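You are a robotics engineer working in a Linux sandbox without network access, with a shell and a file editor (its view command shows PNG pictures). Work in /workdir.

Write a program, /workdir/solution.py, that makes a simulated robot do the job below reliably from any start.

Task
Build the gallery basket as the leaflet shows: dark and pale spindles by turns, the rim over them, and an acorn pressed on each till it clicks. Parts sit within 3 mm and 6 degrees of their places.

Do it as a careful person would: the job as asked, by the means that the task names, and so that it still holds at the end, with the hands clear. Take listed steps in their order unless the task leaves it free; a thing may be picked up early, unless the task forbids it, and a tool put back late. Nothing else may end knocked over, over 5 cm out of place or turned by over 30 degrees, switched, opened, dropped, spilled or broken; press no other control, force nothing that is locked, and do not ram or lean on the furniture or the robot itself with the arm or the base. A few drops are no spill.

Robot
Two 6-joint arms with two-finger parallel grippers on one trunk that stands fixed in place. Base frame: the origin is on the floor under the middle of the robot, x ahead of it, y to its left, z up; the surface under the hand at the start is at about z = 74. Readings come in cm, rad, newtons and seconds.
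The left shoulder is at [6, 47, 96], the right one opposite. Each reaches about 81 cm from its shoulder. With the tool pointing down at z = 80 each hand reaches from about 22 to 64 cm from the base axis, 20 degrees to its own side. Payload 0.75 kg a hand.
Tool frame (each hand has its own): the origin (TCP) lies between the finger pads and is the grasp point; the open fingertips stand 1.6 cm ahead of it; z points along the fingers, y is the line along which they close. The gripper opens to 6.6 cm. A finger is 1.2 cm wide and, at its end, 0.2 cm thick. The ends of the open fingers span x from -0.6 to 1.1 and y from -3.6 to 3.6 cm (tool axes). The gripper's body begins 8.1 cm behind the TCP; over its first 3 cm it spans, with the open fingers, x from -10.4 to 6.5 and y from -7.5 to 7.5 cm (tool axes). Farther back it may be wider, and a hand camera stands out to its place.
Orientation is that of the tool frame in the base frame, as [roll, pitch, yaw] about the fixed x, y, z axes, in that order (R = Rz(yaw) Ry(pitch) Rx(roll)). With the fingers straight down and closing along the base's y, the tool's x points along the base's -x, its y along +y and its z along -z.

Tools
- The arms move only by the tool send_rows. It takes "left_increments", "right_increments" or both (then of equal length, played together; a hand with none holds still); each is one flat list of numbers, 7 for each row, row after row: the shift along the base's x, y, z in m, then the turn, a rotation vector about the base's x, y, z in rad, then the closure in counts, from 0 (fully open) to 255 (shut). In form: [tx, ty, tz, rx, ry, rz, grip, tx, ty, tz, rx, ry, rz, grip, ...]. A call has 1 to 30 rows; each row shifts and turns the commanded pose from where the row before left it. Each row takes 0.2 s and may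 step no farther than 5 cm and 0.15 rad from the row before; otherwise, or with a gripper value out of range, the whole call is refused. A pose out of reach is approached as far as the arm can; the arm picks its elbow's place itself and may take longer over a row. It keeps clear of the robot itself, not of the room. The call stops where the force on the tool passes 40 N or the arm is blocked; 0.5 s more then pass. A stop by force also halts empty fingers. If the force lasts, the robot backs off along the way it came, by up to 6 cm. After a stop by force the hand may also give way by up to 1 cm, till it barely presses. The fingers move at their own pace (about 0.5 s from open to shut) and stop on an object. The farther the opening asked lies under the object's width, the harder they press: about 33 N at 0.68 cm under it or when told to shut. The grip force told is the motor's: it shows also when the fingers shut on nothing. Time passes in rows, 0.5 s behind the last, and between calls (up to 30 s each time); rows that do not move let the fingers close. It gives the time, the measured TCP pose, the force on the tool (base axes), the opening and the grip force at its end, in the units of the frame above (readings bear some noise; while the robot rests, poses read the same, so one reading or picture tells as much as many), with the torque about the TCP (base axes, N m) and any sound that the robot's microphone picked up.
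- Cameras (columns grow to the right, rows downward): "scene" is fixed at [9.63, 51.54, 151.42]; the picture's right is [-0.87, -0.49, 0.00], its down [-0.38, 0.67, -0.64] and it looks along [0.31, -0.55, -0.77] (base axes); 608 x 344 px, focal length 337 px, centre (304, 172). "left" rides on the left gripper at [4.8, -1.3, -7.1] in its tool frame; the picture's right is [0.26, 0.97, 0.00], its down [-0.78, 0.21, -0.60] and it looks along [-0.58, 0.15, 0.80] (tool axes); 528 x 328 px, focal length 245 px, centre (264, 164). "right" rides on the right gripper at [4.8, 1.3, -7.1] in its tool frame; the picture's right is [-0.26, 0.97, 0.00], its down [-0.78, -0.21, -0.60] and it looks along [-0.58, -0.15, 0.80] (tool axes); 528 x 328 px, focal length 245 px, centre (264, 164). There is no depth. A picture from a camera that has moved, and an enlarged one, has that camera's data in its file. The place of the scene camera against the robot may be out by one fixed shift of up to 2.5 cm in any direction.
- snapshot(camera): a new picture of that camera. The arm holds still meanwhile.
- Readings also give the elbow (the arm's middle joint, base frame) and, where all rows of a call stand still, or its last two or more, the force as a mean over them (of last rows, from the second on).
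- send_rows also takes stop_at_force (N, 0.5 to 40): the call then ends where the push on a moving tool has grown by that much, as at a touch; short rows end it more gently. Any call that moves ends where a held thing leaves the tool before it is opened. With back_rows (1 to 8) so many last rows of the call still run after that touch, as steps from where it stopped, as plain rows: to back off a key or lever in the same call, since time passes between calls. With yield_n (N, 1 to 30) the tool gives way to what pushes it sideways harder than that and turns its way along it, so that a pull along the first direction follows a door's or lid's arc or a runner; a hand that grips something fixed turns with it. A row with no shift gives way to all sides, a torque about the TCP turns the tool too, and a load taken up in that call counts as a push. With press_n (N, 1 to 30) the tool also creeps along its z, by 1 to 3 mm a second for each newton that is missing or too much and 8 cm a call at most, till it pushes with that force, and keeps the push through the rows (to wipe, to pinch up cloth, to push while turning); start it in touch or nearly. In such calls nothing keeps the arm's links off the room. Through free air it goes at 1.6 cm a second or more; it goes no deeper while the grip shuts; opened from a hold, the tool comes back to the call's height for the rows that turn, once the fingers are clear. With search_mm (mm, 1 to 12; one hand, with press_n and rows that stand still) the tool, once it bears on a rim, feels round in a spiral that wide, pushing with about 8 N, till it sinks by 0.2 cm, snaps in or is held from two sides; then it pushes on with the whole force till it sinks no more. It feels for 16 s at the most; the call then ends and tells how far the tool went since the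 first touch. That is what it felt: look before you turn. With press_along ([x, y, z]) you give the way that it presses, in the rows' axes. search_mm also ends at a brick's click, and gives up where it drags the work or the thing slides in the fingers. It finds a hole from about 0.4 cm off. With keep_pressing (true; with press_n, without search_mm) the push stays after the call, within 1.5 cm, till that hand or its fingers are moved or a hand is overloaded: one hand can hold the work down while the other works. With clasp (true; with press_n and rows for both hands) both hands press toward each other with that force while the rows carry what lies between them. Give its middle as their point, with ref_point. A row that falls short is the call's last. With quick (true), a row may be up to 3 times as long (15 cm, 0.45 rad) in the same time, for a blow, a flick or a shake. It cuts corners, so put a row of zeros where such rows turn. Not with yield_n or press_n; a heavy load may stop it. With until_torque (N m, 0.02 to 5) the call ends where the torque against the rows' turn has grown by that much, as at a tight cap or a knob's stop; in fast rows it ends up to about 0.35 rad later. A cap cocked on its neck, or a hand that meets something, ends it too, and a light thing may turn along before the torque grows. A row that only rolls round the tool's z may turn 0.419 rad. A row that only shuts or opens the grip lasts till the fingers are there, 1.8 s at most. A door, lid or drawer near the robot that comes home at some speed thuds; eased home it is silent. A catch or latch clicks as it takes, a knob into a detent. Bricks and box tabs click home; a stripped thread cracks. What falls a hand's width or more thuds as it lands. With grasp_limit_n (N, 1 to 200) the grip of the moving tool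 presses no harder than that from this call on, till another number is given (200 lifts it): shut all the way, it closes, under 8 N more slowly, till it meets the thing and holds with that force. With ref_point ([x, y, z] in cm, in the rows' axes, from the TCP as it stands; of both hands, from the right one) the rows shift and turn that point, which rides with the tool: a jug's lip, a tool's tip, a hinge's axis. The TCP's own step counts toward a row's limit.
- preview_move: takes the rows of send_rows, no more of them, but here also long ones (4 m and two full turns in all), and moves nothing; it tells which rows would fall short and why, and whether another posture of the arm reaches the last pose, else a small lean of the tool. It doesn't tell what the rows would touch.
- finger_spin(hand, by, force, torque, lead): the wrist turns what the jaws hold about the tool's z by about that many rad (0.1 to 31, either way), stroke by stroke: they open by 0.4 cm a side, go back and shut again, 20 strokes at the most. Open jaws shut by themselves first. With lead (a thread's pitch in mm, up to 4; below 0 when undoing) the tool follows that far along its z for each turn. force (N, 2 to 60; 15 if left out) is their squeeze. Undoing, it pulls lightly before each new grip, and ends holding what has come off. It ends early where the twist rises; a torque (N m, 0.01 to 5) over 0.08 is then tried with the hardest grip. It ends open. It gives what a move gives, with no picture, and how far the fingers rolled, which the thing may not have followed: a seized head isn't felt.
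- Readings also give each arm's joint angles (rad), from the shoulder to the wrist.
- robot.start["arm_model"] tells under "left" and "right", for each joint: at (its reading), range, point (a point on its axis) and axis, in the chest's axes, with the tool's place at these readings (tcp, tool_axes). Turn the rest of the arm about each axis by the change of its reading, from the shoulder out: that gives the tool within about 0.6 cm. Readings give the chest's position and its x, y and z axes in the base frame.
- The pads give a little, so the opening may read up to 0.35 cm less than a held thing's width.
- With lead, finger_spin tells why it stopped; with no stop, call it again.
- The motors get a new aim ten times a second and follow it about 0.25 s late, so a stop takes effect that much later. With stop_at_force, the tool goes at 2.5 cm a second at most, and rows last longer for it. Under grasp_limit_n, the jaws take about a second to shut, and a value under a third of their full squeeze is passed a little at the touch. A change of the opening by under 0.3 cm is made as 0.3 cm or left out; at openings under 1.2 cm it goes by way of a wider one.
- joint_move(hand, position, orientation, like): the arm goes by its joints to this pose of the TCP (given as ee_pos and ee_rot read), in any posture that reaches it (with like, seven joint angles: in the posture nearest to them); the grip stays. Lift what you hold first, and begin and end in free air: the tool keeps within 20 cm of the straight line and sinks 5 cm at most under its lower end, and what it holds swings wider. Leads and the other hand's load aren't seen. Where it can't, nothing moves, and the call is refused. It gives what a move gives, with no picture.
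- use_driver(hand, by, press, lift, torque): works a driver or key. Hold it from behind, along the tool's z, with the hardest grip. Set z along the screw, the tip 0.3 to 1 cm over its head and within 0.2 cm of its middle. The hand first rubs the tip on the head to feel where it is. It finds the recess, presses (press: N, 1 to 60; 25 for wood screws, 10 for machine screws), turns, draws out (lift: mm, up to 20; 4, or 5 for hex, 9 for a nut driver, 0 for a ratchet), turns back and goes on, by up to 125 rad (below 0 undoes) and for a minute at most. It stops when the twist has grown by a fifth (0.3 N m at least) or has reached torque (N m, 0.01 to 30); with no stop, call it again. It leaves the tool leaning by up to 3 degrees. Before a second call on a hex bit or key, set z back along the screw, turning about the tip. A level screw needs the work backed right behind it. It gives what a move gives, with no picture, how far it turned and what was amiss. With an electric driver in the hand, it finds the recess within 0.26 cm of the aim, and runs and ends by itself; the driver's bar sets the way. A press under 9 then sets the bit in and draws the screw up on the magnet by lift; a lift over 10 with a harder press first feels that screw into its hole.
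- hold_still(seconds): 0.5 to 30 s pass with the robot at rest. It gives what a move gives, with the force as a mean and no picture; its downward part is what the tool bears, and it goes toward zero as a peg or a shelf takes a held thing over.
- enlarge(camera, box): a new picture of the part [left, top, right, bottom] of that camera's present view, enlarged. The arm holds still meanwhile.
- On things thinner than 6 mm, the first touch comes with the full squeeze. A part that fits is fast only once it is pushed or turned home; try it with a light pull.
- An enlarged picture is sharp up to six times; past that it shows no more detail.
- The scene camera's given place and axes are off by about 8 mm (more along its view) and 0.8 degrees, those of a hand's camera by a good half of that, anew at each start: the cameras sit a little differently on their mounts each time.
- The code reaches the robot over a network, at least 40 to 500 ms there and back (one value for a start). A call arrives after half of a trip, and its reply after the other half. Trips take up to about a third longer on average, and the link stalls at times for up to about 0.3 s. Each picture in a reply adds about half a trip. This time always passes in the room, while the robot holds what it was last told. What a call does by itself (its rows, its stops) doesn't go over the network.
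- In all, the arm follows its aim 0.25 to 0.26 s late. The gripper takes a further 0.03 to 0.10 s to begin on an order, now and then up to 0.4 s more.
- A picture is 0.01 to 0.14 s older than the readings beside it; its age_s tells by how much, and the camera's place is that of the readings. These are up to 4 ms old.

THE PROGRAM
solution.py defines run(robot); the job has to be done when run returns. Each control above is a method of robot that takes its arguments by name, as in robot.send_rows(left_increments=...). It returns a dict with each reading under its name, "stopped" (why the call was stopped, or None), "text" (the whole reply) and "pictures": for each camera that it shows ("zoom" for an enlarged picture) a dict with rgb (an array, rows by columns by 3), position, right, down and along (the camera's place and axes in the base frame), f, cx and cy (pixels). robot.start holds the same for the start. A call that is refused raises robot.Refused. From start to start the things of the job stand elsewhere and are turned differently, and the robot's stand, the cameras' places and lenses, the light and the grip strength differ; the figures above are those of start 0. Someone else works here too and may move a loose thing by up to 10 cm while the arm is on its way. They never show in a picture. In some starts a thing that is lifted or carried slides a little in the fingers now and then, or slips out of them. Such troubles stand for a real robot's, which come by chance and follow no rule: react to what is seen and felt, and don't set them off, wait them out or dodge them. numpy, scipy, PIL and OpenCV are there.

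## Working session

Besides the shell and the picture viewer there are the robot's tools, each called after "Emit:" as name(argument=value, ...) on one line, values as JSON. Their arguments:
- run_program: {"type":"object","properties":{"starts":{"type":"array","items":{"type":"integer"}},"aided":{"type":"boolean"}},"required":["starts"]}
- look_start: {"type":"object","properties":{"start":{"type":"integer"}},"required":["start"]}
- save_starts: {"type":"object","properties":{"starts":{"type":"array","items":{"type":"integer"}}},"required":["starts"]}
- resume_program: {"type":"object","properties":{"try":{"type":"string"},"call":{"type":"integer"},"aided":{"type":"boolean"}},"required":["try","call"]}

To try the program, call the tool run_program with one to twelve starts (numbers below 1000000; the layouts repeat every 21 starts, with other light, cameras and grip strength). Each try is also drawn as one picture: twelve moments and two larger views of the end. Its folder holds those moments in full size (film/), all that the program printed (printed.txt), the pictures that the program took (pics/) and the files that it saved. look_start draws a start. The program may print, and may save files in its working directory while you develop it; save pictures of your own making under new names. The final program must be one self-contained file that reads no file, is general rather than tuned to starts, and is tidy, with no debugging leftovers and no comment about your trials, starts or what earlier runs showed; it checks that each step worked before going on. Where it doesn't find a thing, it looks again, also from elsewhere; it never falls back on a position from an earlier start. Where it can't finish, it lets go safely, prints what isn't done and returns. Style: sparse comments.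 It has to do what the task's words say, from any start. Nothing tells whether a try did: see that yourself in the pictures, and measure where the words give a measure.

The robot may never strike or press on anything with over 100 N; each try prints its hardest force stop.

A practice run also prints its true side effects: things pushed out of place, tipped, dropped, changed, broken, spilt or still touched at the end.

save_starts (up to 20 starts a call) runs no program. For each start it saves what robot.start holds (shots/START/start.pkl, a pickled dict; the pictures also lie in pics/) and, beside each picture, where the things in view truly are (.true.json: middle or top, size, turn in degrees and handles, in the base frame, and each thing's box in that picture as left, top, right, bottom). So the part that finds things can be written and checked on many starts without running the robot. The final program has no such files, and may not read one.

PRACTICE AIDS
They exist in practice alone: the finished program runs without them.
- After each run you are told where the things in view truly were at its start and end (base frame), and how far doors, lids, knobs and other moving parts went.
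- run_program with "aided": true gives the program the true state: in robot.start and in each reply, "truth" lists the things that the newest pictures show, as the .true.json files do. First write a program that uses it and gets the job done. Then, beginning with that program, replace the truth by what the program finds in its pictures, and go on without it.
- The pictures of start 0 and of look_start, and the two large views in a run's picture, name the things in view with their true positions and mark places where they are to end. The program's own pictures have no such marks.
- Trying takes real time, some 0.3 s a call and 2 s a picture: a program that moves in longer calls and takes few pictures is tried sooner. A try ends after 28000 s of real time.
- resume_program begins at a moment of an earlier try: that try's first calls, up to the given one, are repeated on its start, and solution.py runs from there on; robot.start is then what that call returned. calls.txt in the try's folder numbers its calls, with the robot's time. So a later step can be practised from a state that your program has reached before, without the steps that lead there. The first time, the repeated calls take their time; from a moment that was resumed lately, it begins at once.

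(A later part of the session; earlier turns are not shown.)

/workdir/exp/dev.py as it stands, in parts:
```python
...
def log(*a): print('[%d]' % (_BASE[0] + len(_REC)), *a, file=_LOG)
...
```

```bash
cd /workdir; cat > exp/ac.sh <<'E'
#!/bin/sh
# acorn stage of a log, compact
grep -v -e settle -e '   lower' -e refit -e examine -e 'at grip' -e checkpoint -e basket -e hover runs/$1/log.txt | awk '/check rim/{f=1} f' | sed -e 's/array//g' -e 's/  */ /g' | cut -c1-150
E
chmod +x exp/ac.sh; for s in 42 45; do echo "=== $s"; exp/ac.sh 029_start$s | head -70; done
```

```text
=== 42
[475] check rim [-0.01 0.02 0. 0. 0. 0. ] share 0.68 n 143
[479] plan acorn [ 39.31 -21.34 74.91] [0.75 0.66 0. ] cost 1.77 ('right', ([-0.57, -0.32, -0.75]), ([31.16, -6.74, 83.31]))
[491] gripped 1.68 [-0.01 -0.03 0.08 -0. 0. -0. ]
[492] SETBACK the part cannot be put in its place as it is held
[493] SETBACK the part cannot be put in its place as it is held
[494] SETBACK the part cannot be put in its place as it is held
[496] SOUND right hand out of reach, approached as far as the arm can row 4 (row 4: joint 2, 5 at its end (1 is at the shoulder); short by 3.5 cm and 
[496] SETBACK the right arm did not get through: out of reach
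[498] SOUND right hand out of reach, approached as far as the arm can row 1 (row 1: joint 5 at its end (1 is at the shoulder); short by 2.9 cm and 0.0
[498] SETBACK the right arm did not get through: out of reach
[499] SOUND right hand out of reach, approached as far as the arm can row 5 (row 5: joint 5 at its end (1 is at the shoulder); short by 0.7 cm and 0.0
[499] SETBACK the right arm did not get through: out of reach
[500] SOUND right hand out of reach, approached as far as the arm can row 1 (row 1: joint 2, 5 at its end (1 is at the shoulder); short by 1.2 cm and 
[500] SETBACK the right arm did not get through: out of reach
[502] SOUND right hand out of reach, approached as far as the arm can row 1 (row 1: joint 5 at its end (1 is at the shoulder); short by 4.3 cm and 0.0
[502] SETBACK the right arm did not get through: out of reach
[503] SOUND right hand out of reach, approached as far as the arm can row 4 (row 4: joint 5 at its end (1 is at the shoulder); short by 0.6 cm and 0.0
[503] SETBACK the right arm did not get through: out of reach
[504] SOUND right hand out of reach, approached as far as the arm can row 2 (row 2: joint 5 at its end (1 is at the shoulder); short by 2.0 cm and 0.0
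[504] SETBACK the right arm did not get through: out of reach
[506] SOUND right hand out of reach, approached as far as the arm can row 2 (row 2: joint 5 at its end (1 is at the shoulder); short by 3.8 cm and 0.1
[506] SETBACK the right arm did not get through: out of reach
[508] SOUND right hand out of reach, approached as far as the arm can row 1 (row 1: joint 5 at its end (1 is at the shoulder); short by 2.3 cm and 0.0
[508] SETBACK the right arm did not get through: out of reach
[510] SOUND right hand out of reach, approached as far as the arm can row 1 (row 1: joint 5 at its end (1 is at the shoulder); short by 2.4 cm and 0.0
[510] SETBACK the right arm did not get through: out of reach
[511] SOUND right hand out of reach, approached as far as the arm can row 1 (row 1: joint 5 at its end (1 is at the shoulder); short by 1.2 cm and 0.0
[511] SETBACK the right arm did not get through: out of reach
[512] SOUND right hand out of reach, approached as far as the arm can row 1 (row 1: joint 5 at its end (1 is at the shoulder); short by 1.2 cm and 0.0
[512] SETBACK the right arm did not get through: out of reach
[513] SOUND right hand out of reach, approached as far as the arm can row 1 (row 1: joint 5 at its end (1 is at the shoulder); short by 2.1 cm and 0.0
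[513] SETBACK the right arm did not get through: out of reach
[514] SOUND right hand out of reach, approached as far as the arm can row 1 (row 1: joint 5 at its end (1 is at the shoulder); short by 2.0 cm and 0.0
[514] SETBACK the right arm did not get through: out of reach
[515] SOUND right hand out of reach, approached as far as the arm can row 1 (row 1: joint 5 at its end (1 is at the shoulder); short by 1.9 cm and 0.0
[515] SETBACK the right arm did not get through: out of reach
[516] SOUND right hand out of reach, approached as far as the arm can row 5 (row 5: joint 5 at its end (1 is at the shoulder); short by 0.6 cm and 0.0
[516] SETBACK the right arm did not get through: out of reach
[517] SOUND right hand out of reach, approached as far as the arm can row 2 (row 2: joint 5 at its end (1 is at the shoulder); short by 2.0 cm and 0.0
[517] SETBACK the right arm did not get through: out of reach
[518] SOUND right hand out of reach, approached as far as the arm can row 4 (row 4: joint 5 at its end (1 is at the shoulder); short by 0.7 cm and 0.0
[518] SETBACK the right arm did not get through: out of reach
[519] SOUND right hand out of reach, approached as far as the arm can row 2 (row 2: joint 5 at its end (1 is at the shoulder); short by 2.8 cm and 0.1
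[519] SETBACK the right arm did not get through: out of reach
[520] SOUND right hand out of reach, approached as far as the arm can row 6 (row 6: joint 5 at its end (1 is at the shoulder); short by 0.8 cm and 0.0
[520] SETBACK the right arm did not get through: out of reach
[521] SOUND right hand out of reach, approached as far as the arm can row 2 (row 2: joint 5 at its end (1 is at the shoulder); short by 2.3 cm and 0.0
[521] SETBACK the right arm did not get through: out of reach
[522] SOUND right hand out of reach, approached as far as the arm can row 2 (row 2: joint 5 at its end (1 is at the shoulder); short by 2.4 cm and 0.0
[522] SETBACK the right arm did not get through: out of reach
[523] SOUND right hand out of reach, approached as far as the arm can row 5 (row 5: joint 5 at its end (1 is at the shoulder); short by 0.6 cm and 0.0
[523] SETBACK the right arm did not get through: out of reach
[524] SOUND right hand out of reach, approached as far as the arm can row 2 (row 2: joint 5 at its end (1 is at the shoulder); short by 2.4 cm and 0.0
[524] SETBACK the right arm did not get through: out of reach
[525] SOUND right hand out of reach, approached as far as the arm can row 5 (row 5: joint 5 at its end (1 is at the shoulder); short by 0.8 cm and 0.0
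[525] SETBACK the right arm did not get through: out of reach
[526] SOUND right hand out of reach, approached as far as the arm can row 2 (row 2: joint 5 at its end (1 is at the shoulder); short by 2.1 cm and 0.0
[526] SETBACK the right arm did not get through: out of reach
=== 45
[466] check rim [-0.02 -0.02 -0.08 0. 0. -0. ] share 0.51 n 162
[470] plan acorn [ 45.69 -18.16 75.04] [-0.99 0.11 0. ] cost inf None
[470] plan acorn [ 45.69 -18.16 75.04] [-0.99 0.11 0. ] cost inf None
[470] plan acorn [ 45.69 -18.16 75.04] [-0.99 0.11 0. ] cost 0.09 ('right', ([-0., 0., -1.]), ([ 37.5 , -29.08, 74.94]))
[480] gripped 2.32 [ 0.07 -0. 0.01 0.01 -0. 0. ]
[483] in hand [ 0.01 0. -0.03 0.01 0. -0.01] shares [0.85] 105
[493] plan acorn [ 37.92 -19.78 74.99] [-1. -0.06 0.01] cost 1.55 ('right', ([ 0.64, -0.09, -0.76]), ([35.89, -8.57, 83.28]))
[503] gripped 1.68 [ 0.09 -0.02 0.02 0. 0. -0. ]
[504] SETBACK the part cannot be put in its place as it is held
[505] SETBACK the part cannot be put in its place as it is held
[506] SETBACK the part cannot be put in its place as it is held
[519] plan acorn [59.39 -1.12 74.93] [-0.84 -0.55 0.01] cost 2.49 ('right', ([ 0.39, 0.56, -0.73]), ([35.89, -8.57, 83.28]))
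[531] gripped 1.8 [ 0.02 -0.02 0.09 -0. -0. -0. ]
[540] in hand [-0.03 -0.06 -0.01 0.01 -0.01 0. ] shares [0.86] 84
[545] entered 0
[546] push 8 [ 0.41 -0.37 -0.26] [-1.45 1.83 19.07] 1.68
[547] push 12 [ 0.53 -0.57 -0.23] [ 1.65 5.87 25.21] 1.68
[548] push 16 [ 0.62 -0.83 -0.25] [-1.42 5.25 32.72] 1.68
[549] STOP stopped in row 3 (right hand): the force on the tool passed its limit at 42 N (the readings are from after the stop); the commanded pose is
[549] SOUND stops so far 1, the hardest at 42 N
[549] SOUND stopped in row 3 (right hand) the force on the tool passed its limit at 42 N (the readings are from after the stop); the commanded pose is
[549] SETBACK the right arm did not get through: stopped in row 3 (right hand): the force on the tool passed its limit at 42 N (the readings are from 
[550] SOUND stops so far 1, the hardest at 42 N
[551] SOUND stops so far 1, the hardest at 42 N
[552] SOUND stops so far 1, the hardest at 42 N
[553] SOUND stops so far 1, the hardest at 42 N
[555] in hand [ 0.46 0.01 0.08 -0.02 0.08 -0.01] shares [0.91] 96
[556] SOUND stops so far 1, the hardest at 42 N
[557] SOUND stops so far 1, the hardest at 42 N
[558] SOUND stops so far 1, the hardest at 42 N
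[559] SOUND stops so far 1, the hardest at 42 N
[560] SOUND stops so far 1, the hardest at 42 N
[560] entered 0
[561] SOUND stops so far 1, the hardest at 42 N
[561] push 8 [ 0.25 -0.05 -0.04] [ 0.41 3.16 20.18] 1.68
[562] SOUND stops so far 1, the hardest at 42 N
[562] push 12 [ 0.31 -0.22 -0.04] [-3.71 2.76 25.53] 1.68
[563] SOUND stops so far 1, the hardest at 42 N
[563] push 16 [ 0.41 -0.47 -0.04] [-1. 6. 33.16] 1.68
[564] STOP stopped in row 3 (right hand): the force on the tool passed its limit at 41 N (the readings are from after the stop); the commanded pose is
[564] SOUND stops so far 2, the hardest at 42 N
[564] SOUND stopped in row 3 (right hand) the force on the tool passed its limit at 41 N (the readings are from after the stop); the commanded pose is
[564] SETBACK the right arm did not get through: stopped in row 3 (right hand): the force on the tool passed its limit at 41 N (the readings are from 
[565] SOUND stops so far 2, the hardest at 42 N
[565] SETBACK the part cannot be put in its place as it is held
[566] SOUND stops so far 2, the hardest at 42 N
[567] SOUND stops so far 2, the hardest at 42 N
[568] SOUND stops so far 2, the hardest at 42 N
[569] SOUND stops so far 2, the hardest at 42 N
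[570] SOUND stops so far 2, the hardest at 42 N
[571] SOUND stops so far 2, the hardest at 42 N
[572] SOUND stops so far 2, the hardest at 42 N
[573] SOUND stops so far 2, the hardest at 42 N
[574] SOUND stops so far 2, the hardest at 42 N
[575] SOUND stops so far 2, the hardest at 42 N
[576] SOUND stops so far 2, the hardest at 42 N
[577] SOUND stops so far 2, the hardest at 42 N
[578] SOUND stops so far 2, the hardest at 42 N
[579] SOUND stops so far 2, the hardest at 42 N
[580] plan acorn [ 29.26 -22.46 75.01] [ 0.61 0.79 -0.01] cost inf None
[580] plan acorn [ 29.26 -22.46 75.01] [ 0.61 0.79 -0.01] cost inf None
[580] plan acorn [ 29.26 -22.46 75.01] [ 0.61 0.79 -0.01] cost 0.07 ('right', ([-0.01, -0.01, -1. ]), ([ 41.13, -29.18, 74.94]))
[581] SOUND stops so far 2, the hardest at 42 N
[582] SOUND stops so far 2, the hardest at 42 N
[584] SOUND stops so far 2, the hardest at 42 N
[585] SOUND stops so far 2, the hardest at 42 N
[587] SOUND stops so far 2, the hardest at 42 N
[588] SOUND stops so far 2, the hardest at 42 N
[589] SOUND stops so far 2, the hardest at 42 N
[590] SOUND stops so far 2, the hardest at 42 N
```

```bash
cd /workdir; sed -i 's/-e hover/-e hover -e "stops so far" -e "SOUND stopped" -e "out of reach, appr"/' exp/ac.sh
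cat > exp/acs.py <<'E'
import sys,re,numpy as np
for f in sys.argv[1:]:
    L=[l for l in open(f) if 'settle' not in l and 'stops so far' not in l]
    i0=next((i for i,l in enumerate(L) if 'check rim' in l),None)
    if i0 is None: print(f,'no rim'); continue
    print('==',f)
    cur=None
    def flush():
        if cur and cur['goalz']>80: print(cur['n'],cur['side'],'up' if cur['up'] else 'ly','tz',cur['tz'],'goal',cur['goal'],' '.join(cur['ev']))
        elif cur and any(e.startswith('S:') for e in cur['ev']): print('   shift',cur['n'],cur['side'],cur['tz'],' '.join(cur['ev']))
    for l in L[i0:]:
        m=re.match(r"\[(\d+)\] plan acorn \[(.*?)\] \[(.*?)\] cost (\S+) \('(\w+)', array\(\[(.*?)\]\), array\(\[(.*?)\]\)",l)
        if m:
            flush()
            g=[float(x) for x in m[7].split(',')]
            cur=dict(n=m[1],side=m[5][0],up=float(m[3].split()[2])>.9,tz=[float(x) for x in m[6].split(',')],goal=g[:2],goalz=g[2],ev=[])
        elif cur:
            if ' push ' in l: cur['ev'].append('p'+l.split()[2])
            elif 'missed' in l: cur['ev'].append('miss')
            elif 'wiggled' in l: cur['ev'].append('w')
            elif 'heard' in l: cur['ev'].append('SNAP' if 'snap' in l else l.split('heard')[1].strip())
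            elif 'SETBACK' in l:
                e='S:'+'_'.join(l.split('SETBACK')[1].split()[-3:])
                if not cur['ev'] or not cur['ev'][-1].startswith(e): cur['ev'].append(e)
                else: cur['ev'][-1]+='+'
            elif 'check acorn' in l: cur['ev'].append('ck'+l.split('share')[1].split()[0])
    flush()
E
python3 exp/acs.py runs/029_start4[3-9]/log.txt runs/029_start5*/log.txt | cut -c1-220
```

```text
== runs/029_start43/log.txt
576 r ly tz [-0.39, -0.6, -0.7] goal [36.15, -8.43] SNAP p8 ck0.87
642 l ly tz [0.41, -0.49, -0.77] goal [34.0, 5.76] 
669 r ly tz [0.59, -0.26, -0.76] goal [31.38, -4.88] 
692 r ly tz [-0.6, -0.27, -0.75] goal [31.38, -4.88] 
717 r ly tz [-0.01, -0.68, -0.73] goal [31.38, -4.88] 
   shift 717 r [-0.01, -0.75, -0.66] S:out_of_reach
725 r up tz [-0.06, -0.06, -1.0] goal [31.38, -4.88] SNAP p8 ck0.78
757 l up tz [-0.01, 0.0, -1.0] goal [34.03, 5.81] p8 SNAP p12 ck0.96
799 r up tz [0.02, -0.0, -1.0] goal [41.76, -7.54] w miss p8 SNAP p12 ck0.75
854 l up tz [-0.01, -0.0, -1.0] goal [30.36, 1.07] w miss w p8 p12 p16 SNAP p20 ck0.83
902 r up tz [0.11, 0.02, -0.99] goal [45.35, -2.74] SNAP p8 ck0.84
933 r ly tz [-0.01, -0.7, -0.72] goal [44.61, 3.03] S:it_is_held++ S:the_measured_one+
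970 r up tz [0.28, -0.05, -0.96] goal [44.61, 3.03] p8 p12 p16 p20 p25 p30 S:did_not_click p8 SNAP p12 ck0.89
1051 r ly tz [-0.68, -0.24, -0.69] goal [39.74, 6.34] 
1078 r up tz [0.28, -0.05, -0.96] goal [39.74, 6.34] p8 p12 p16 p20 SNAP p25 ck0.87
== runs/029_start44/log.txt
594 r ly tz [-0.2, 0.63, -0.75] goal [32.47, -6.83] S:it_is_held++
619 r ly tz [-0.64, -0.09, -0.77] goal [32.47, -6.83] S:it_is_held++
641 r ly tz [-0.56, -0.33, -0.76] goal [32.47, -6.83] S:it_is_held++
663 r ly tz [-0.6, -0.24, -0.77] goal [32.47, -6.83] S:it_is_held++
686 r ly tz [-0.63, -0.15, -0.76] goal [32.47, -6.83] SNAP p8 ck0.93
721 r ly tz [-0.64, 0.02, -0.77] goal [38.01, -8.81] 
742 r up tz [0.01, -0.01, -1.0] goal [38.01, -8.81] p8 SNAP p12 ck0.86
780 r up tz [-0.02, 0.01, -1.0] goal [29.79, -1.5] p8 SNAP p12 ck0.94
816 r ly tz [-0.63, -0.07, -0.77] goal [45.27, -0.51] 
843 r ly tz [-0.16, 0.61, -0.77] goal [45.27, -0.51] 
869 r ly tz [-0.56, -0.33, -0.76] goal [45.27, -0.51] 
893 r ly tz [-0.6, -0.24, -0.77] goal [45.27, -0.51] 
914 r up tz [0.07, 0.06, -1.0] goal [43.32, -6.12] SNAP p8 ck0.86
951 r up tz [0.06, 0.05, -1.0] goal [31.71, 4.14] SNAP p8 ck0.88
990 r up tz [0.16, 0.08, -0.98] goal [45.23, -0.48] SNAP p8 ck0.89
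1022 r up tz [0.24, -0.13, -0.96] goal [37.08, 6.73] p8 SNAP p12 ck0.94
1114 r ly tz [-0.67, -0.27, -0.69] goal [42.67, 4.8] 
1137 r up tz [0.27, 0.01, -0.96] goal [42.67, 4.8] SNAP p8 ck0.91
== runs/029_start45/log.txt
493 r ly tz [0.64, -0.09, -0.76] goal [35.89, -8.57] S:it_is_held++
519 r ly tz [0.39, 0.56, -0.73] goal [35.89, -8.57] p8 p12 p16 S:the_measured_one p8 p12 p16 S:the_measured_one S:it_is_held
606 l ly tz [0.29, -0.66, -0.69] goal [34.22, 5.57] S:it_is_held++
656 r ly tz [-0.16, -0.64, -0.75] goal [35.87, -8.65] S:it_is_held++ S:the_measured_one+++
707 r ly tz [-0.46, 0.43, -0.78] goal [35.87, -8.65] SNAP p8 ck0.75
750 r ly tz [-0.6, 0.2, -0.77] goal [31.7, -4.51] 
776 r ly tz [-0.06, -0.64, -0.77] goal [31.7, -4.51] 
800 r up tz [0.02, -0.0, -1.0] goal [31.7, -4.51] p8 p12 p16 p20 p25 p30 S:did_not_click p8 p12 p16 p20 p25 p30 S:did_not_click S:it_is_held
866 r ly tz [-0.64, 0.12, -0.76] goal [31.54, -4.57] 
893 r up tz [-0.02, 0.01, -1.0] goal [31.54, -4.57] p8 p12 p16 p20 p25 p30 S:did_not_click
== runs/029_start46/log.txt
565 l ly tz [0.79, -0.06, -0.61] goal [31.34, 4.61] S:it_is_held++
589 r ly tz [0.12, -0.63, -0.77] goal [32.16, -6.32] SNAP p8 ck0.91
643 l ly tz [-0.49, 0.4, -0.77] goal [31.35, 4.48] 
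672 l ly tz [-0.52, -0.37, -0.77] goal [31.35, 4.48] 
696 l ly tz [-0.58, 0.26, -0.77] goal [31.35, 4.48] 
718 r ly tz [-0.6, -0.2, -0.77] goal [37.84, -8.28] 
741 r up tz [0.02, -0.01, -1.0] goal [37.84, -8.28] p8 p12 p16 p20 p25 p30 S:did_not_click p8 p12 p16 p20 p25 p30 S:did_not_click S:it_is_held
804 r up tz [-0.01, 0.01, -1.0] goal [37.79, -8.31] p8 p12 p16 p20 p25 p30 S:did_not_click p8 p12 p16 p20 p25 p30 S:did_not_click S:it_is_held
872 l up tz [0.02, 0.0, -1.0] goal [31.31, 4.38] p8 p12 p16 p20 p25 p30 S:did_not_click S:it_is_held+
925 l up tz [0.01, -0.01, -1.0] goal [31.26, 4.52] p8 p12 p16 p20 p25 p30 S:did_not_click p8 p12 p16 p20 p25 p30 S:did_not_click S:it_is_held
988 l up tz [-0.01, -0.01, -1.0] goal [31.29, 4.53] p8 p12 p16 p20 p25 p30 S:did_not_click p8 p12 p16 SNAP p20 ck0.88
1046 r up tz [0.0, 0.0, -1.0] goal [37.36, -8.06] p8 p12 p16 p20 p25 p30 S:did_not_click p8 p12 p16 p20 p25 p30 S:did_not_click S:it_is_held
1105 l ly tz [-0.04, 0.63, -0.78] goal [36.63, 7.26] S:out_of_reach
1113 l ly tz [0.58, 0.33, -0.74] goal [36.63, 7.26] S:it_is_held
== runs/029_start47/log.txt
478 l ly tz [-0.03, -0.67, -0.74] goal [30.97, 4.94] SNAP p8 ck0.91 S:where_it_lies
518 r ly tz [0.48, -0.53, -0.7] goal [29.07, -5.75] 
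615 r ly tz [-0.56, -0.33, -0.76] goal [29.07, -5.75] 
638 r ly tz [-0.57, -0.38, -0.73] goal [29.07, -5.75] 
662 r ly tz [-0.03, -0.64, -0.77] goal [29.07, -5.75] 
687 r up tz [-0.02, 0.0, -1.0] goal [29.07, -5.75] SNAP p8 ck0.82
723 l up tz [-0.01, 0.02, -1.0] goal [36.63, 6.1] SNAP p8 ck0.80
756 r ly tz [-0.73, 0.26, -0.63] goal [33.95, -9.05] 
777 r up tz [-0.02, 0.02, -1.0] goal [33.95, -9.05] p8 SNAP p12 ck0.88
814 r up tz [-0.02, 0.01, -1.0] goal [27.71, -0.19] p8 SNAP p12 ck0.79
850 r up tz [-0.02, 0.01, -1.0] goal [39.8, -7.84] SNAP p8 ck0.84
886 r up tz [0.05, 0.06, -1.0] goal [43.0, -2.86] SNAP p8 ck0.92
976 r ly tz [-0.21, -0.61, -0.76] goal [41.7, 2.88] 
1003 r up tz [0.1, 0.17, -0.98] goal [41.7, 2.88] p8 SNAP p12 ck0.88
== runs/029_start48/log.txt
476 r ly tz [-0.16, 0.68, -0.72] goal [33.23, -8.47] S:where_it_was
535 r ly tz [0.56, -0.32, -0.77] goal [33.23, -8.47] SNAP p8 ck0.93
594 r ly tz [-0.64, -0.14, -0.76] goal [28.49, -4.86] 
   shift 594 r [-0.64, -0.14, -0.76] S:the_measured_one S:it_is_held S:the_measured_one++++++++++++++++++
== runs/029_start49/log.txt
640 r ly tz [-0.38, 0.59, -0.71] goal [32.42, -8.66] SNAP p8 ck0.88
679 r ly tz [-0.52, -0.38, -0.77] goal [28.25, -4.55] 
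704 r ly tz [-0.48, -0.42, -0.77] goal [28.25, -4.55] 
730 r ly tz [-0.0, -0.68, -0.73] goal [28.25, -4.55] 
755 r ly tz [-0.65, -0.16, -0.74] goal [28.25, -4.55] 
778 l up tz [0.0, -0.0, -1.0] goal [32.57, 5.52] p8 p12 p16 p20 p25 p30 S:did_not_click p8 p12 p16 p20 p25 p30 S:did_not_click S:it_is_held
839 l up tz [-0.02, -0.01, -1.0] goal [32.57, 5.68] p8 p12 p16 p20 p25 p30 S:did_not_click p8 p12 p16 p20 p25 p30 S:did_not_click S:it_is_held
902 l up tz [-0.0, -0.01, -1.0] goal [32.52, 5.77] p8 p12 SNAP p16 ck0.98
941 r up tz [-0.01, -0.0, -1.0] goal [28.2, -4.23] p8 p12 SNAP p16 ck0.91
977 r up tz [-0.02, 0.0, -1.0] goal [38.25, -8.69] p8 p12 SNAP p16 ck0.72
1011 r up tz [-0.02, 0.01, -1.0] goal [28.31, 1.49] p8 p12 p16 SNAP p20 ck0.83
1045 r up tz [0.07, 0.03, -1.0] goal [42.48, -4.66] w p8 p12 p16 p20 p25 p30 S:did_not_click w p8 p12 p16 p20 p25 p30 S:did_not_click S:it_is_held S:out_of_reach+
1128 l up tz [-0.01, -0.0, -1.0] goal [38.48, 5.51] p8 p12 p16 p20 p25 p30 S:did_not_click p8 p12 p16 p20 p25 p30 S:did_not_click S:it_is_held
1193 l up tz [-0.01, -0.01, -1.0] goal [38.45, 5.57] p8 p12 p16 p20 p25 p30 S:did_not_click p8 p12 p16 p20 p25 p30 S:did_not_click S:it_is_held
1254 l up tz [-0.01, -0.0, -1.0] goal [38.16, 5.78] p8 p12 p16 p20 p25 p30 S:did_not_click p8 p12 p16 p20 p25 p30 S:did_not_click S:it_is_held
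== runs/029_start50/log.txt
608 l ly tz [0.27, -0.59, -0.76] goal [29.41, 2.26] w SNAP p8 ck0.93
702 r ly tz [-0.59, 0.4, -0.71] goal [29.72, -8.75] 
727 r ly tz [-0.33, -0.58, -0.74] goal [29.72, -8.75] 
749 r ly tz [-0.28, -0.58, -0.76] goal [29.72, -8.75] 
773 r ly tz [-0.36, -0.54, -0.76] goal [29.72, -8.75] 
798 r ly tz [0.1, -0.65, -0.76] goal [29.72, -8.75] 
826 r up tz [-0.02, -0.0, -1.0] goal [29.72, -8.75] SNAP p8 ck0.90
863 r up tz [-0.01, 0.01, -1.0] goal [35.57, -11.19] w miss p8 p12 p16 p20 SNAP p25 ck0.84
921 r ly tz [-0.62, 0.34, -0.71] goal [27.41, -3.89] 
945 r up tz [-0.02, 0.01, -1.0] goal [27.41, -3.89] w SNAP p8 ck0.79
983 r up tz [-0.02, 0.0, -1.0] goal [40.65, -8.7] p8 SNAP p12 ck0.83
1018 r up tz [0.09, 0.03, -1.0] goal [42.77, -3.08] SNAP p8 ck0.90
1054 r up tz [0.19, 0.01, -0.98] goal [34.74, 4.32] SNAP p8 ck0.87
1087 r up tz [0.16, 0.1, -0.98] goal [40.27, 2.31] SNAP p8 ck0.89
== runs/029_start51/log.txt
478 r ly tz [-0.02, 0.63, -0.78] goal [36.37, -6.0] S:it_is_held++ S:where_it_lies
506 r ly tz [0.05, 0.78, -0.63] goal [36.37, -6.0] S:it_is_held++
555 r ly tz [0.2, 0.6, -0.77] goal [36.37, -6.0] SNAP p8 ck0.87
620 r ly tz [-0.53, 0.35, -0.77] goal [41.84, -8.71] 
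   shift 620 r [-0.53, 0.35, -0.77] S:where_it_lies
648 r ly tz [-0.56, -0.34, -0.76] goal [41.84, -8.71] 
671 r ly tz [-0.39, 0.49, -0.77] goal [41.84, -8.71] 
   shift 671 r [-0.39, 0.49, -0.77] S:out_of_reach
687 r up tz [-0.02, 0.01, -1.0] goal [41.84, -8.71] p8 p12 p16 p20 p25 p30 S:did_not_click p8 p12 p16 p20 p25 p30 S:did_not_click S:it_is_held S:where_it_lies
754 r ly tz [-0.39, 0.49, -0.77] goal [41.81, -8.67] 
   shift 754 r [-0.39, 0.49, -0.77] S:out_of_reach
770 r up tz [-0.02, 0.01, -1.0] goal [41.81, -8.67] p8 p12 SNAP p16 ck0.80
809 r up tz [0.07, 0.05, -1.0] goal [34.55, -0.48] w miss p8 p12 p16 pop p20 p25 p30 SNAP thud ck0.00 ck0.00 S:in_its_place S:where_it_lies
870 r ly tz [0.18, 0.69, -0.7] goal [34.54, -0.34] SNAP p8 ck0.91
904 r ly tz [-0.39, 0.49, -0.78] goal [49.43, -0.81] 
928 r ly tz [0.3, 0.56, -0.77] goal [49.43, -0.81] 
954 r up tz [0.05, 0.07, -1.0] goal [47.27, -6.33] w miss w p8 p12 p16 p20 p25 p30 S:did_not_click S:to_be_seen+
1036 r up tz [0.08, 0.05, -1.0] goal [47.85, -6.35] w p8 p12 SNAP p16 ck0.89 S:where_it_lies
1081 r up tz [0.18, 0.07, -0.98] goal [36.67, 4.41] p8 p12 p16 p20 p25 SNAP p30 ck0.80
1126 r up tz [-0.31, -0.24, -0.92] goal [50.24, -0.37] p8 p12 p16 p20 p25 p30 SNAP ck0.12 ck0.09 S:in_its_place
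== runs/029_start52/log.txt
591 r ly tz [0.02, 0.69, -0.73] goal [35.69, -3.72] S:where_it_was
632 l ly tz [0.66, -0.27, -0.7] goal [36.9, 7.18] S:it_is_held++ S:out_of_reach
661 r ly tz [-0.55, 0.35, -0.76] goal [35.69, -3.72] S:it_is_held++
712 r ly tz [-0.55, 0.32, -0.77] goal [35.69, -3.72] S:it_is_held++
739 r ly tz [-0.63, 0.12, -0.77] goal [35.69, -3.72] SNAP p8 ck0.89
774 l up tz [-0.07, 0.05, -1.0] goal [36.92, 7.18] p8 p12 SNAP p16 ck0.83
811 r up tz [-0.0, -0.0, -1.0] goal [40.88, -6.52] SNAP p8 ck0.92
845 r ly tz [-0.55, 0.33, -0.77] goal [49.44, 0.27] 
891 r ly tz [-0.51, 0.39, -0.77] goal [49.44, 0.27] 
914 l ly tz [-0.58, 0.27, -0.77] goal [42.59, 8.82] 
936 r up tz [0.08, 0.05, -1.0] goal [34.04, 1.97] p8 p12 p16 p20 p25 p30 S:did_not_click w miss p8 p12 p16 p20 p25 pop, pop p30 SNAP ck0.41
1006 r up tz [0.08, 0.03, -1.0] goal [46.54, -4.98] p8 SNAP p12 ck0.81
1044 l up tz [0.01, 0.0, -1.0] goal [42.19, 8.62] p8 SNAP p12 ck0.94
1109 r ly tz [0.64, -0.26, -0.72] goal [49.26, 0.33] w miss p8 p12 p16 p20 p25 p30 S:did_not_click p8 p12 p16 pop p20 pop, pop p25 SNAP S:the_measured_one S:it_is_held
1193 r ly tz [0.04, 0.65, -0.76] goal [48.98, -0.46] w miss SNAP p8 ck0.93
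1244 r up tz [-0.14, -0.36, -0.92] goal [47.26, 4.21] S:it_is_held++
1266 r up tz [-0.39, 0.0, -0.92] goal [47.26, 4.21] p8 SNAP p12 ck0.88
== runs/029_start53/log.txt
511 r ly tz [0.07, 0.62, -0.78] goal [26.14, -1.11] SNAP p8 ck0.94
549 r ly tz [-0.12, 0.61, -0.78] goal [31.75, -2.99] 
574 l ly tz [-0.25, 0.62, -0.74] goal [25.34, 9.81] 
671 l ly tz [-0.29, 0.59, -0.75] goal [25.34, 9.81] 
694 r ly tz [-0.5, -0.39, -0.77] goal [31.75, -2.99] 
717 r ly tz [-0.58, -0.29, -0.76] goal [31.75, -2.99] 
739 r ly tz [-0.03, -0.64, -0.77] goal [31.75, -2.99] 
765 r up tz [-0.02, -0.0, -1.0] goal [31.75, -2.99] p8 SNAP p12 ck0.89
797 l up tz [0.0, -0.0, -1.0] goal [25.34, 9.93] p8 p12 p16 p20 SNAP p25 ck0.84
836 r up tz [0.01, -0.0, -1.0] goal [23.39, 4.43] p8 p12 SNAP p16 ck0.87
875 l ly tz [-0.55, 0.44, -0.71] goal [30.6, 12.61] SNAP p8 ck0.94
912 r up tz [0.07, 0.07, -1.0] goal [36.88, -0.34] w p8 SNAP p12 ck0.70
953 r up tz [-0.2, -0.07, -0.98] goal [38.84, 5.31] w p8 p12 SNAP p16 ck0.82
995 r up tz [0.37, -0.06, -0.93] goal [36.3, 10.79] SNAP p8 ck0.87
```

```bash
cd /workdir; sed -n '/^\[741\] plan/,/^\[804\] plan/p' runs/029_start46/log.txt | grep -v 'stops so far' | sed -e 's/  */ /g' | cut -c1-140
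```

```text
[741] plan acorn [ 36.08 -19.98 74.07] [-0.02 0.01 1. ] cost 0.16 ('right', array([ 0.02, -0.01, -1. ]), array([37.84, -8.28, 83.26]))
[744] refit acorn [ 0.01 -0.01 0. 0.02 0. -0. ] share 0.95 n 122
[745] settle [0.11 0.06 0.75] [-0.01 0.01 -0. ]
[746] settle [ 0.08 -0. 0.07] [-0.01 0.01 -0. ]
[747] refit acorn [-0.01 -0. 0. -0. -0. 0. ] share 0.87 n 117
[749] settle [-0.2 -0.24 0.14] [ 0. -0. 0.]
[750] settle [-0.01 -0.04 0.05] [0. 0. 0.]
[750] settle [-0.01 -0.04 0.52] [0. 0. 0.]
[751] settle [0.05 0.02 0.04] [ 0. -0. 0.]
[751] at grip [ 0.05 0.03 0.07 -0. 0. -0. ]
[752] gripped 1.77 [ 0.1 0.1 0.06 -0. -0. -0. ]
[753] checkpoint 753 t=1103
[757] basket [ 0. 0.05 0.01 -0. 0. -0. ] share 0.53 n 151 doubt 0.021
[758] in hand [-0.03 -0.03 -0.05 -0.02 -0.01 -0. ] shares [0.8] 76
[759] settle [-0.22 -0.09 0.26] [ 0.01 -0.01 -0. ]
[760] settle [-0.15 0.07 -0.07] [ 0. -0. -0.]
[761] settle [-0.11 0.02 -0.22] [ 0. -0.01 -0. ]
[762] settle [-0.09 0.02 -0.24] [ 0.01 -0. -0. ]
[763] settle [ 0.02 -0.02 -0.12] [ 0.01 -0.01 0. ]
[763] hover [ 0.02 -0.02 0.28]
[764] lower [-0.01 -0.1 0.52] lag 0.09 F [0.3 1.7 3.9]
[765] lower [-0.08 -0.18 -0.05] lag 0.00 F [-1.4 -2. 1.9]
[765] entered 0
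[766] lower [-0.07 -0.17 -0.01] lag 0.09 F [1.2 0.6 5.1]
[767] push 8 [-0.3 -0.46 -0.58] [ 3.18 4.18 10.47] 1.69
[768] push 12 [-0.26 -0.46 -0.59] [ 3.19 4.15 14.13] 1.69
[769] push 16 [-0.26 -0.48 -0.59] [ 4.18 5.39 18.21] 1.69
[770] push 20 [-0.29 -0.52 -0.59] [-0.12 0.08 19.34] 1.68
[771] push 25 [-0.27 -0.57 -0.62] [ 3.94 4.54 24.68] 1.68
[772] push 30 [-0.25 -0.56 -0.63] [ 4.67 5.87 32.29] 1.68
[773] SETBACK an acorn did not click
[774] checkpoint 774 t=1127
[778] basket [-0.02 -0.08 -0.03 -0. 0. -0. ] share 0.54 n 147 doubt 0.022
[779] in hand [-0.4 -0.04 -0.41 0.03 -0.05 -0. ] shares [0.69 0.66 0.7 0.7 0.73 0.44 0.4 0.31 0.44] 66
[780] settle [ 0.03 -0.01 0.47] [-0. 0. -0.]
[781] settle [-0. -0.03 0.09] [-0. 0. -0.]
[781] hover [-0. -0.03 0.49]
[782] lower [ 0. -0.07 0.66] lag 0.02 F [1. 1.5 4. ]
[783] lower [-0.04 -0.11 0.19] lag 0.00 F [-1.4 -2.1 4.6]
[784] lower [-0.12 -0.23 -0.36] lag 0.00 F [1.3 1.5 3. ]
[784] entered 0
[785] push 8 [ 0.02 -0.16 -0.16] [ 5.31 6.08 14.47] 1.68
[786] push 12 [ 0.02 -0.17 -0.17] [ 4.49 5.46 17.36] 1.68
[787] push 16 [ 0.02 -0.19 -0.19] [ 6.98 8.59 22. ] 1.68
[788] push 20 [ 0.02 -0.23 -0.19] [ 3.56 5.05 24.19] 1.68
[789] push 25 [-0.01 -0.28 -0.2 ] [ 7.73 10.1 30.54] 1.68
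[790] push 30 [-0.01 -0.29 -0.2 ] [ 3.4 4.38 32.07] 1.68
[791] SETBACK an acorn did not click
[792] checkpoint 792 t=1148
[792] SETBACK the part cannot be put in its place as it is held
[793] checkpoint 793 t=1150
[797] settle [0.24 0.22 0.47] [-0.01 0.01 0. ]
[798] settle [-0.04 0.01 -0.07] [-0.01 0.01 0. ]
[799] lower [-0.13 -0.09 -0.12] lag 0.00 F [ 0.2 -1.2 7.4]
[801] checkpoint 801 t=1162
[804] examine [0.88 0.19 0.21 0.17 0.16 0.22 0.21 0.21 0.21 0.18 0.18 0.17 0.21]
[804] refit acorn [-0. 0. 0. 0. 0. 0.] share 0.88 n 114
[804] plan acorn [ 40.08 -25.85 74.12] [ 0.01 -0.01 1. ] cost 0.16 ('right', array([-0.01, 0.01, -1. ]), array([37.79, -8.31, 83.28]))
```

```bash
cd /workdir; cat exp/show.py
```

```text
# usage: show.py cols scale RUN:calls|regex[:lo:hi] ...
import pickle, sys, re, cv2, numpy as np
cols, scale = int(sys.argv[1]), float(sys.argv[2]); ims = []
for spec in sys.argv[3:]:
    run, pat, *rng = spec.split(':'); run = '/workdir/runs/' + run.replace('s', '_start') if run[0].isdigit() else run
    lo, hi = map(int, rng) if rng else (0, 10**9)
    d = pickle.load(open(run + '/rec.pkl', 'rb')); rec = d[1]; base = d[2]
    if re.fullmatch(r'[\d,]+', pat): calls = [int(c) for c in pat.split(',')]
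    elif pat == 'all': calls = [i + 1 + base for i, r in enumerate(rec) if r[2]['pictures']]
    else: calls = [int(m) for m in re.findall(r'\[(\d+)\] +(?:' + pat + ')', open(run + '/log.txt').read())]
    for c in sorted(set(calls)):
        if not lo <= c <= hi: continue
        i = c - base - 1
        while not rec[i][2]['pictures']: i -= 1
        im = cv2.imdecode(list(rec[i][2]['pictures'].values())[0]['rgb'], 1)[..., ::-1]
        im = cv2.resize(im, (int(528 * scale), int(328 * scale)), interpolation=cv2.INTER_AREA)
        cv2.putText(im, '%s %d %s' % (run.split('start')[-1], i + 1 + base, rec[i][1].get('camera', '')[:1]), (2, 12), 0, 0.45, (0, 255, 255)); ims.append(im)
ims = ims[:40]
ims += [np.zeros_like(ims[0])] * (-len(ims) % cols)
cv2.imwrite('/workdir/tmp/a.png', np.vstack([np.hstack(ims[k:k + cols]) for k in range(0, len(ims), cols)]))
```

```bash
cd /workdir; python3 exp/show.py 3 1 029s46:all:744:804
```

```text
(no output)
```

View /workdir/tmp/a.png

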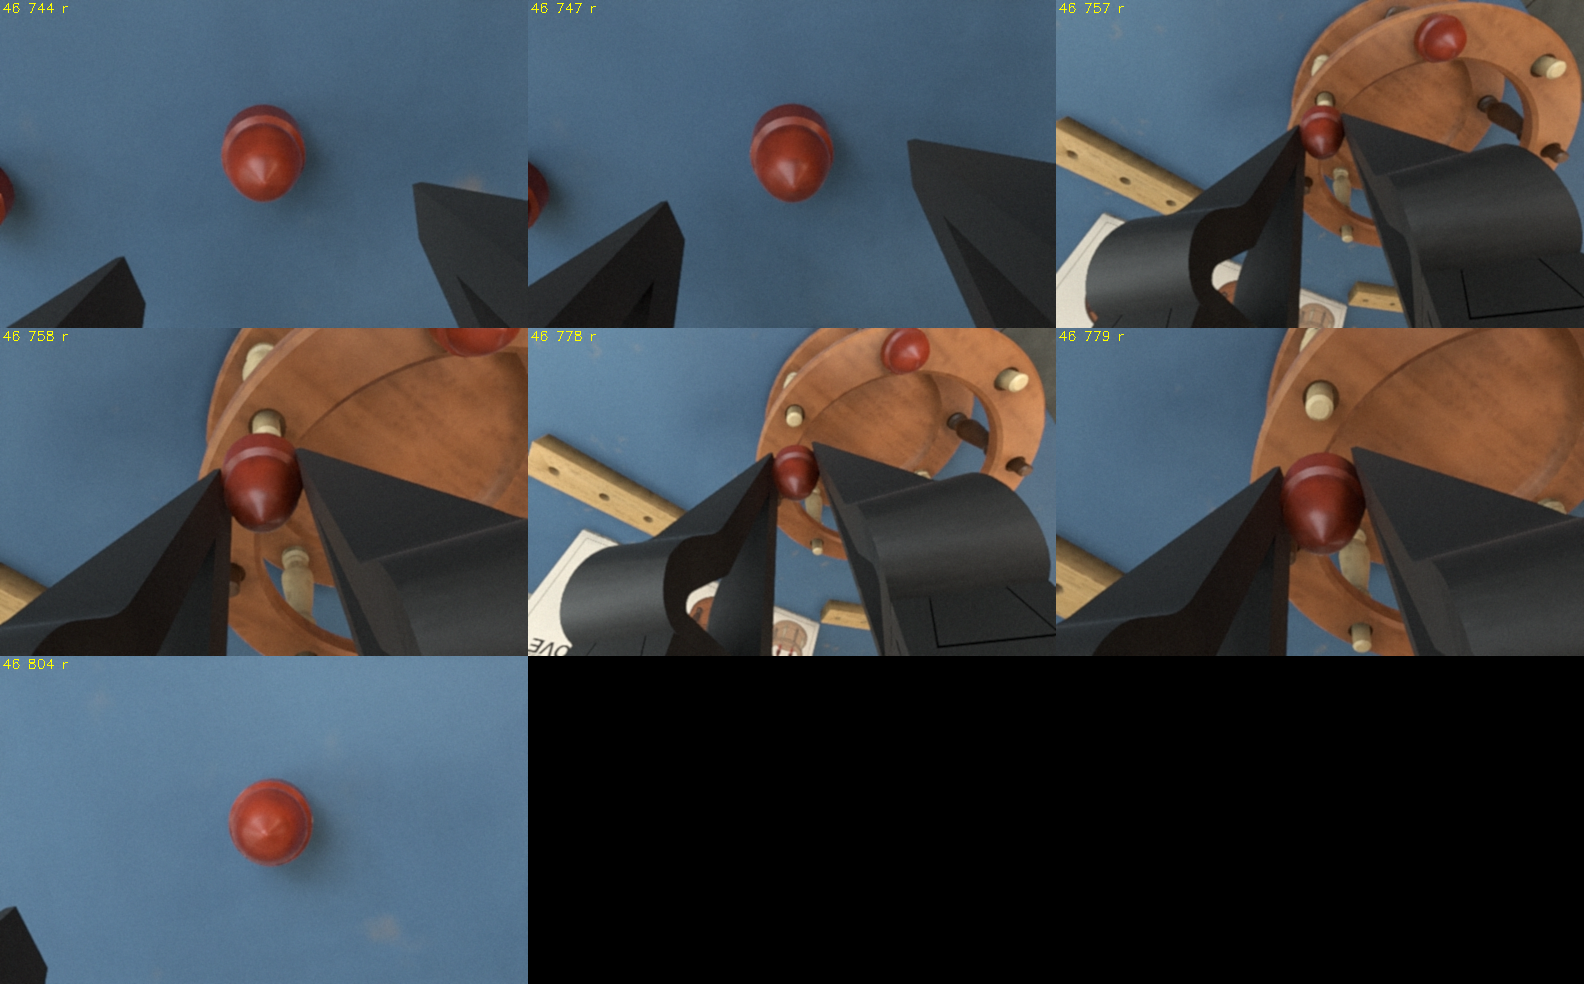

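```bash
cd /workdir; f(){ sed -n "/^\[$2\] plan/,/^\[$3\] /p" runs/029_start$1/log.txt | grep -v -e 'stops so far' -e settle -e refit | sed -e 's/  */ /g' | cut -c1-120; }; f 51 809 857; echo; f 52 936 1006; python3 exp/show.py 4 0.75 029s51:all:820:862 029s52:all:950:1004
```

```text
[809] plan acorn [ 39.84 -26.36 74.03] [0.02 0. 1. ] cost 0.16 ('right', array([ 0.07, 0.05, -1. ]), array([34.55, -0.48
[819] at grip [-0.07 0.04 -0.04 -0. 0. 0. ]
[820] gripped 1.65 [-0. 0.09 -0.04 -0. 0. 0. ]
[821] checkpoint 821 t=1096
[825] basket [-0.04 0.08 -0.08 0. 0. -0. ] share 0.49 n 162 doubt 0.021
[826] in hand [-0.59 0.02 -0.14 0.01 -0.04 -0. ] shares [0.85] 72
[830] hover [ 0.04 -0.04 0.33]
[831] lower [0.13 0.22 0.8 ] lag 0.32 F [-1.9 -3.6 7.7]
[832] lower [0.2 0.31 0.78] lag 0.75 F [1. 1.7 8.9]
[834] lower [0.15 0.33 0.78] wiggled
[835] lower [0.26 0.57 0.57] lag 0.24 F [ 6.7 10.9 11.4]
[836] lower [0.39 0.66 0.32] lag 0.44 F [ 6. 9. 12.9]
[837] missed
[839] basket [ 0.01 0.02 -0.06 0. 0. -0. ] share 0.54 n 174 doubt 0.018
[840] in hand [ 0.21 -0.03 -0.06 -0. 0.45 0. ] shares [0.63 0.59 0.53 0.87] 86
[842] hover [0.04 0.03 0.51]
[843] lower [0.01 0.01 0.72] lag 0.06 F [ 6.4 8.8 -3.1]
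[844] lower [-0.03 -0.08 0.17] lag 0.00 F [ 6.2 7.7 -3.3]
[845] lower [-0.05 -0.21 0.11] lag 0.21 F [ 5.3 7.9 -1.6]
[846] lower [-0.13 -0.3 0.04] lag 0.35 F [6.2 7.5 0.2]
[847] entered 1
[848] lower [-0.27 -0.45 0.25] lag 0.35 F [ 5.2 10.3 -2.2]
[850] push 8 [-0.38 -0.65 0.32] [3.41 8.26 1.32] 1.65
[851] push 12 [-0.6 -0.78 0.3 ] [ 4.69 10.6 4.95] 1.65
[852] push 16 [-0.79 -1.01 0.28] [2.48 7.59 8.9 ] 1.65
[853] SOUND heard pop
[853] push 20 [-0.87 -1.16 0.24] [ 4.15 10.17 13.27] 1.65
[854] push 25 [-1.01 -1.35 0.21] [ 4.81 11.89 17.2 ] 1.65
[855] push 30 [-1.15 -1.45 0.18] [ 4.53 13.55 23.08] 1.65
[856] SOUND heard snap
[857] SOUND heard thud

[936] plan acorn [ 39.99 -26.11 74.13] [ 0.01 -0. 1. ] cost 0.18 ('right', array([ 0.08, 0.05, -1. ]), array([34.04, 1.9
[946] at grip [ 0.01 0.12 0.11 0. -0. 0.01]
[947] gripped 1.77 [ 0.14 0.11 0.1 0. -0. 0.01]
[948] checkpoint 948 t=1291
[952] basket [ 0.02 0.05 -0.03 0. 0. -0. ] share 0.56 n 164 doubt 0.022
[953] in hand [-0.05 -0.01 0.06 0.01 0.07 -0. ] shares [0.71 0.71 0.69 0.75 0.67 0.74 0.68 0.37 0.41] 69
[955] hover [-0. -0.09 0.41]
[956] lower [ 0. -0.06 0.77] lag 0.21 F [ 6.1 13. -0.5]
[957] lower [-0.01 -0.01 0.3 ] lag 0.19 F [ 5.9 12. -1.4]
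[958] lower [-0.02 -0.06 -0.14] lag 0.15 F [ 5.4 10.9 -0.7]
[958] entered 0
[959] push 8 [-0.13 -0.24 0.11] [ 5.7 10.6 5.82] 1.77
[960] push 12 [-0.33 -0.53 0.12] [1.76 4.08 8.03] 1.77
[961] push 16 [-0.28 -0.64 0.1 ] [ 2.92 5.93 11.47] 1.77
[962] push 20 [-0.36 -0.72 0.1 ] [-0.89 0.3 12.84] 1.77
[963] push 25 [-0.45 -0.76 0.06] [ 3.14 7.36 17.91] 1.77
[964] push 30 [-0.62 -0.92 -0.15] [ 4.25 10.12 20.33] 1.77
[965] SETBACK an acorn did not click
[966] checkpoint 966 t=1313
[970] basket [-0.16 -0.15 0.01 0. 0. 0.02] share 0.52 n 147 doubt 0.023
[971] in hand [-0.3 -0.02 -0.16 -0. -0.1 -0. ] shares [0.63 0.63 0.61 0.45 0.62 0.29 0.47 0.28 0.42] 58
[973] hover [0.05 0.05 0.44]
[974] lower [0.2 0.29 0.71] lag 0.13 F [2.3 3.4 3. ]
[975] lower [0.22 0.34 0.49] lag 0.35 F [-0.7 -3.7 7.2]
[976] lower [0.32 0.57 0.49] lag 0.80 F [ 2.6 4.6 11. ]
[978] lower [0.44 0.82 0.44] wiggled
[979] lower [0.52 1.03 0.45] lag 0.46 F [1.6 3.7 6.3]
[980] missed
[982] basket [ 0.03 -0.05 -0.05 -0. -0. -0. ] share 0.49 n 131 doubt 0.020
[983] in hand [ 0.07 0.01 -0.09 -0. 0.05 0. ] shares [0.76] 74
[985] hover [-0.05 -0.04 0.51]
[986] lower [-0.06 -0.13 0.58] lag 0.00 F [ 7.1 13. -0.9]
[987] lower [-0.03 -0.09 0.47] lag 0.33 F [ 7.5 12. 1.2]
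[988] lower [-0.07 -0.16 0.02] lag 0.34 F [ 5.9 10.3 0.2]
[989] entered 1
[990] lower [-0.07 -0.2 -0.01] lag 0.09 F [ 6.7 13. 0.2]
[991] push 8 [-0.19 -0.37 0.07] [ 6.51 12. 5.37] 1.77
[992] push 12 [-0.3 -0.46 0.07] [ 5.46 10.43 8.16] 1.77
[993] push 16 [-0.37 -0.62 0.03] [ 6. 12.3 12.29] 1.77
[994] push 20 [-0.45 -0.72 0.01] [ 1.33 4.57 12.87] 1.77
[995] push 25 [-0.56 -0.75 -0. ] [ 3.99 9.42 17.47] 1.77
[996] SOUND heard pop, pop
[996] push 30 [-0.82 -1.01 -0.36] [ 5.12 12.22 19.94] 1.77
[997] SOUND heard snap
[1001] check acorn [ 0.04 0.04 -0.01 0. -0. -0. ] share 0.41 n 56
[1001] checkpoint 1001 t=1349
[1006] examine [0.92 0.19 0.19 0.19 0.16 0.19 0.22 0.2 0.22 0.17 0.16 0.21 0.19]
```

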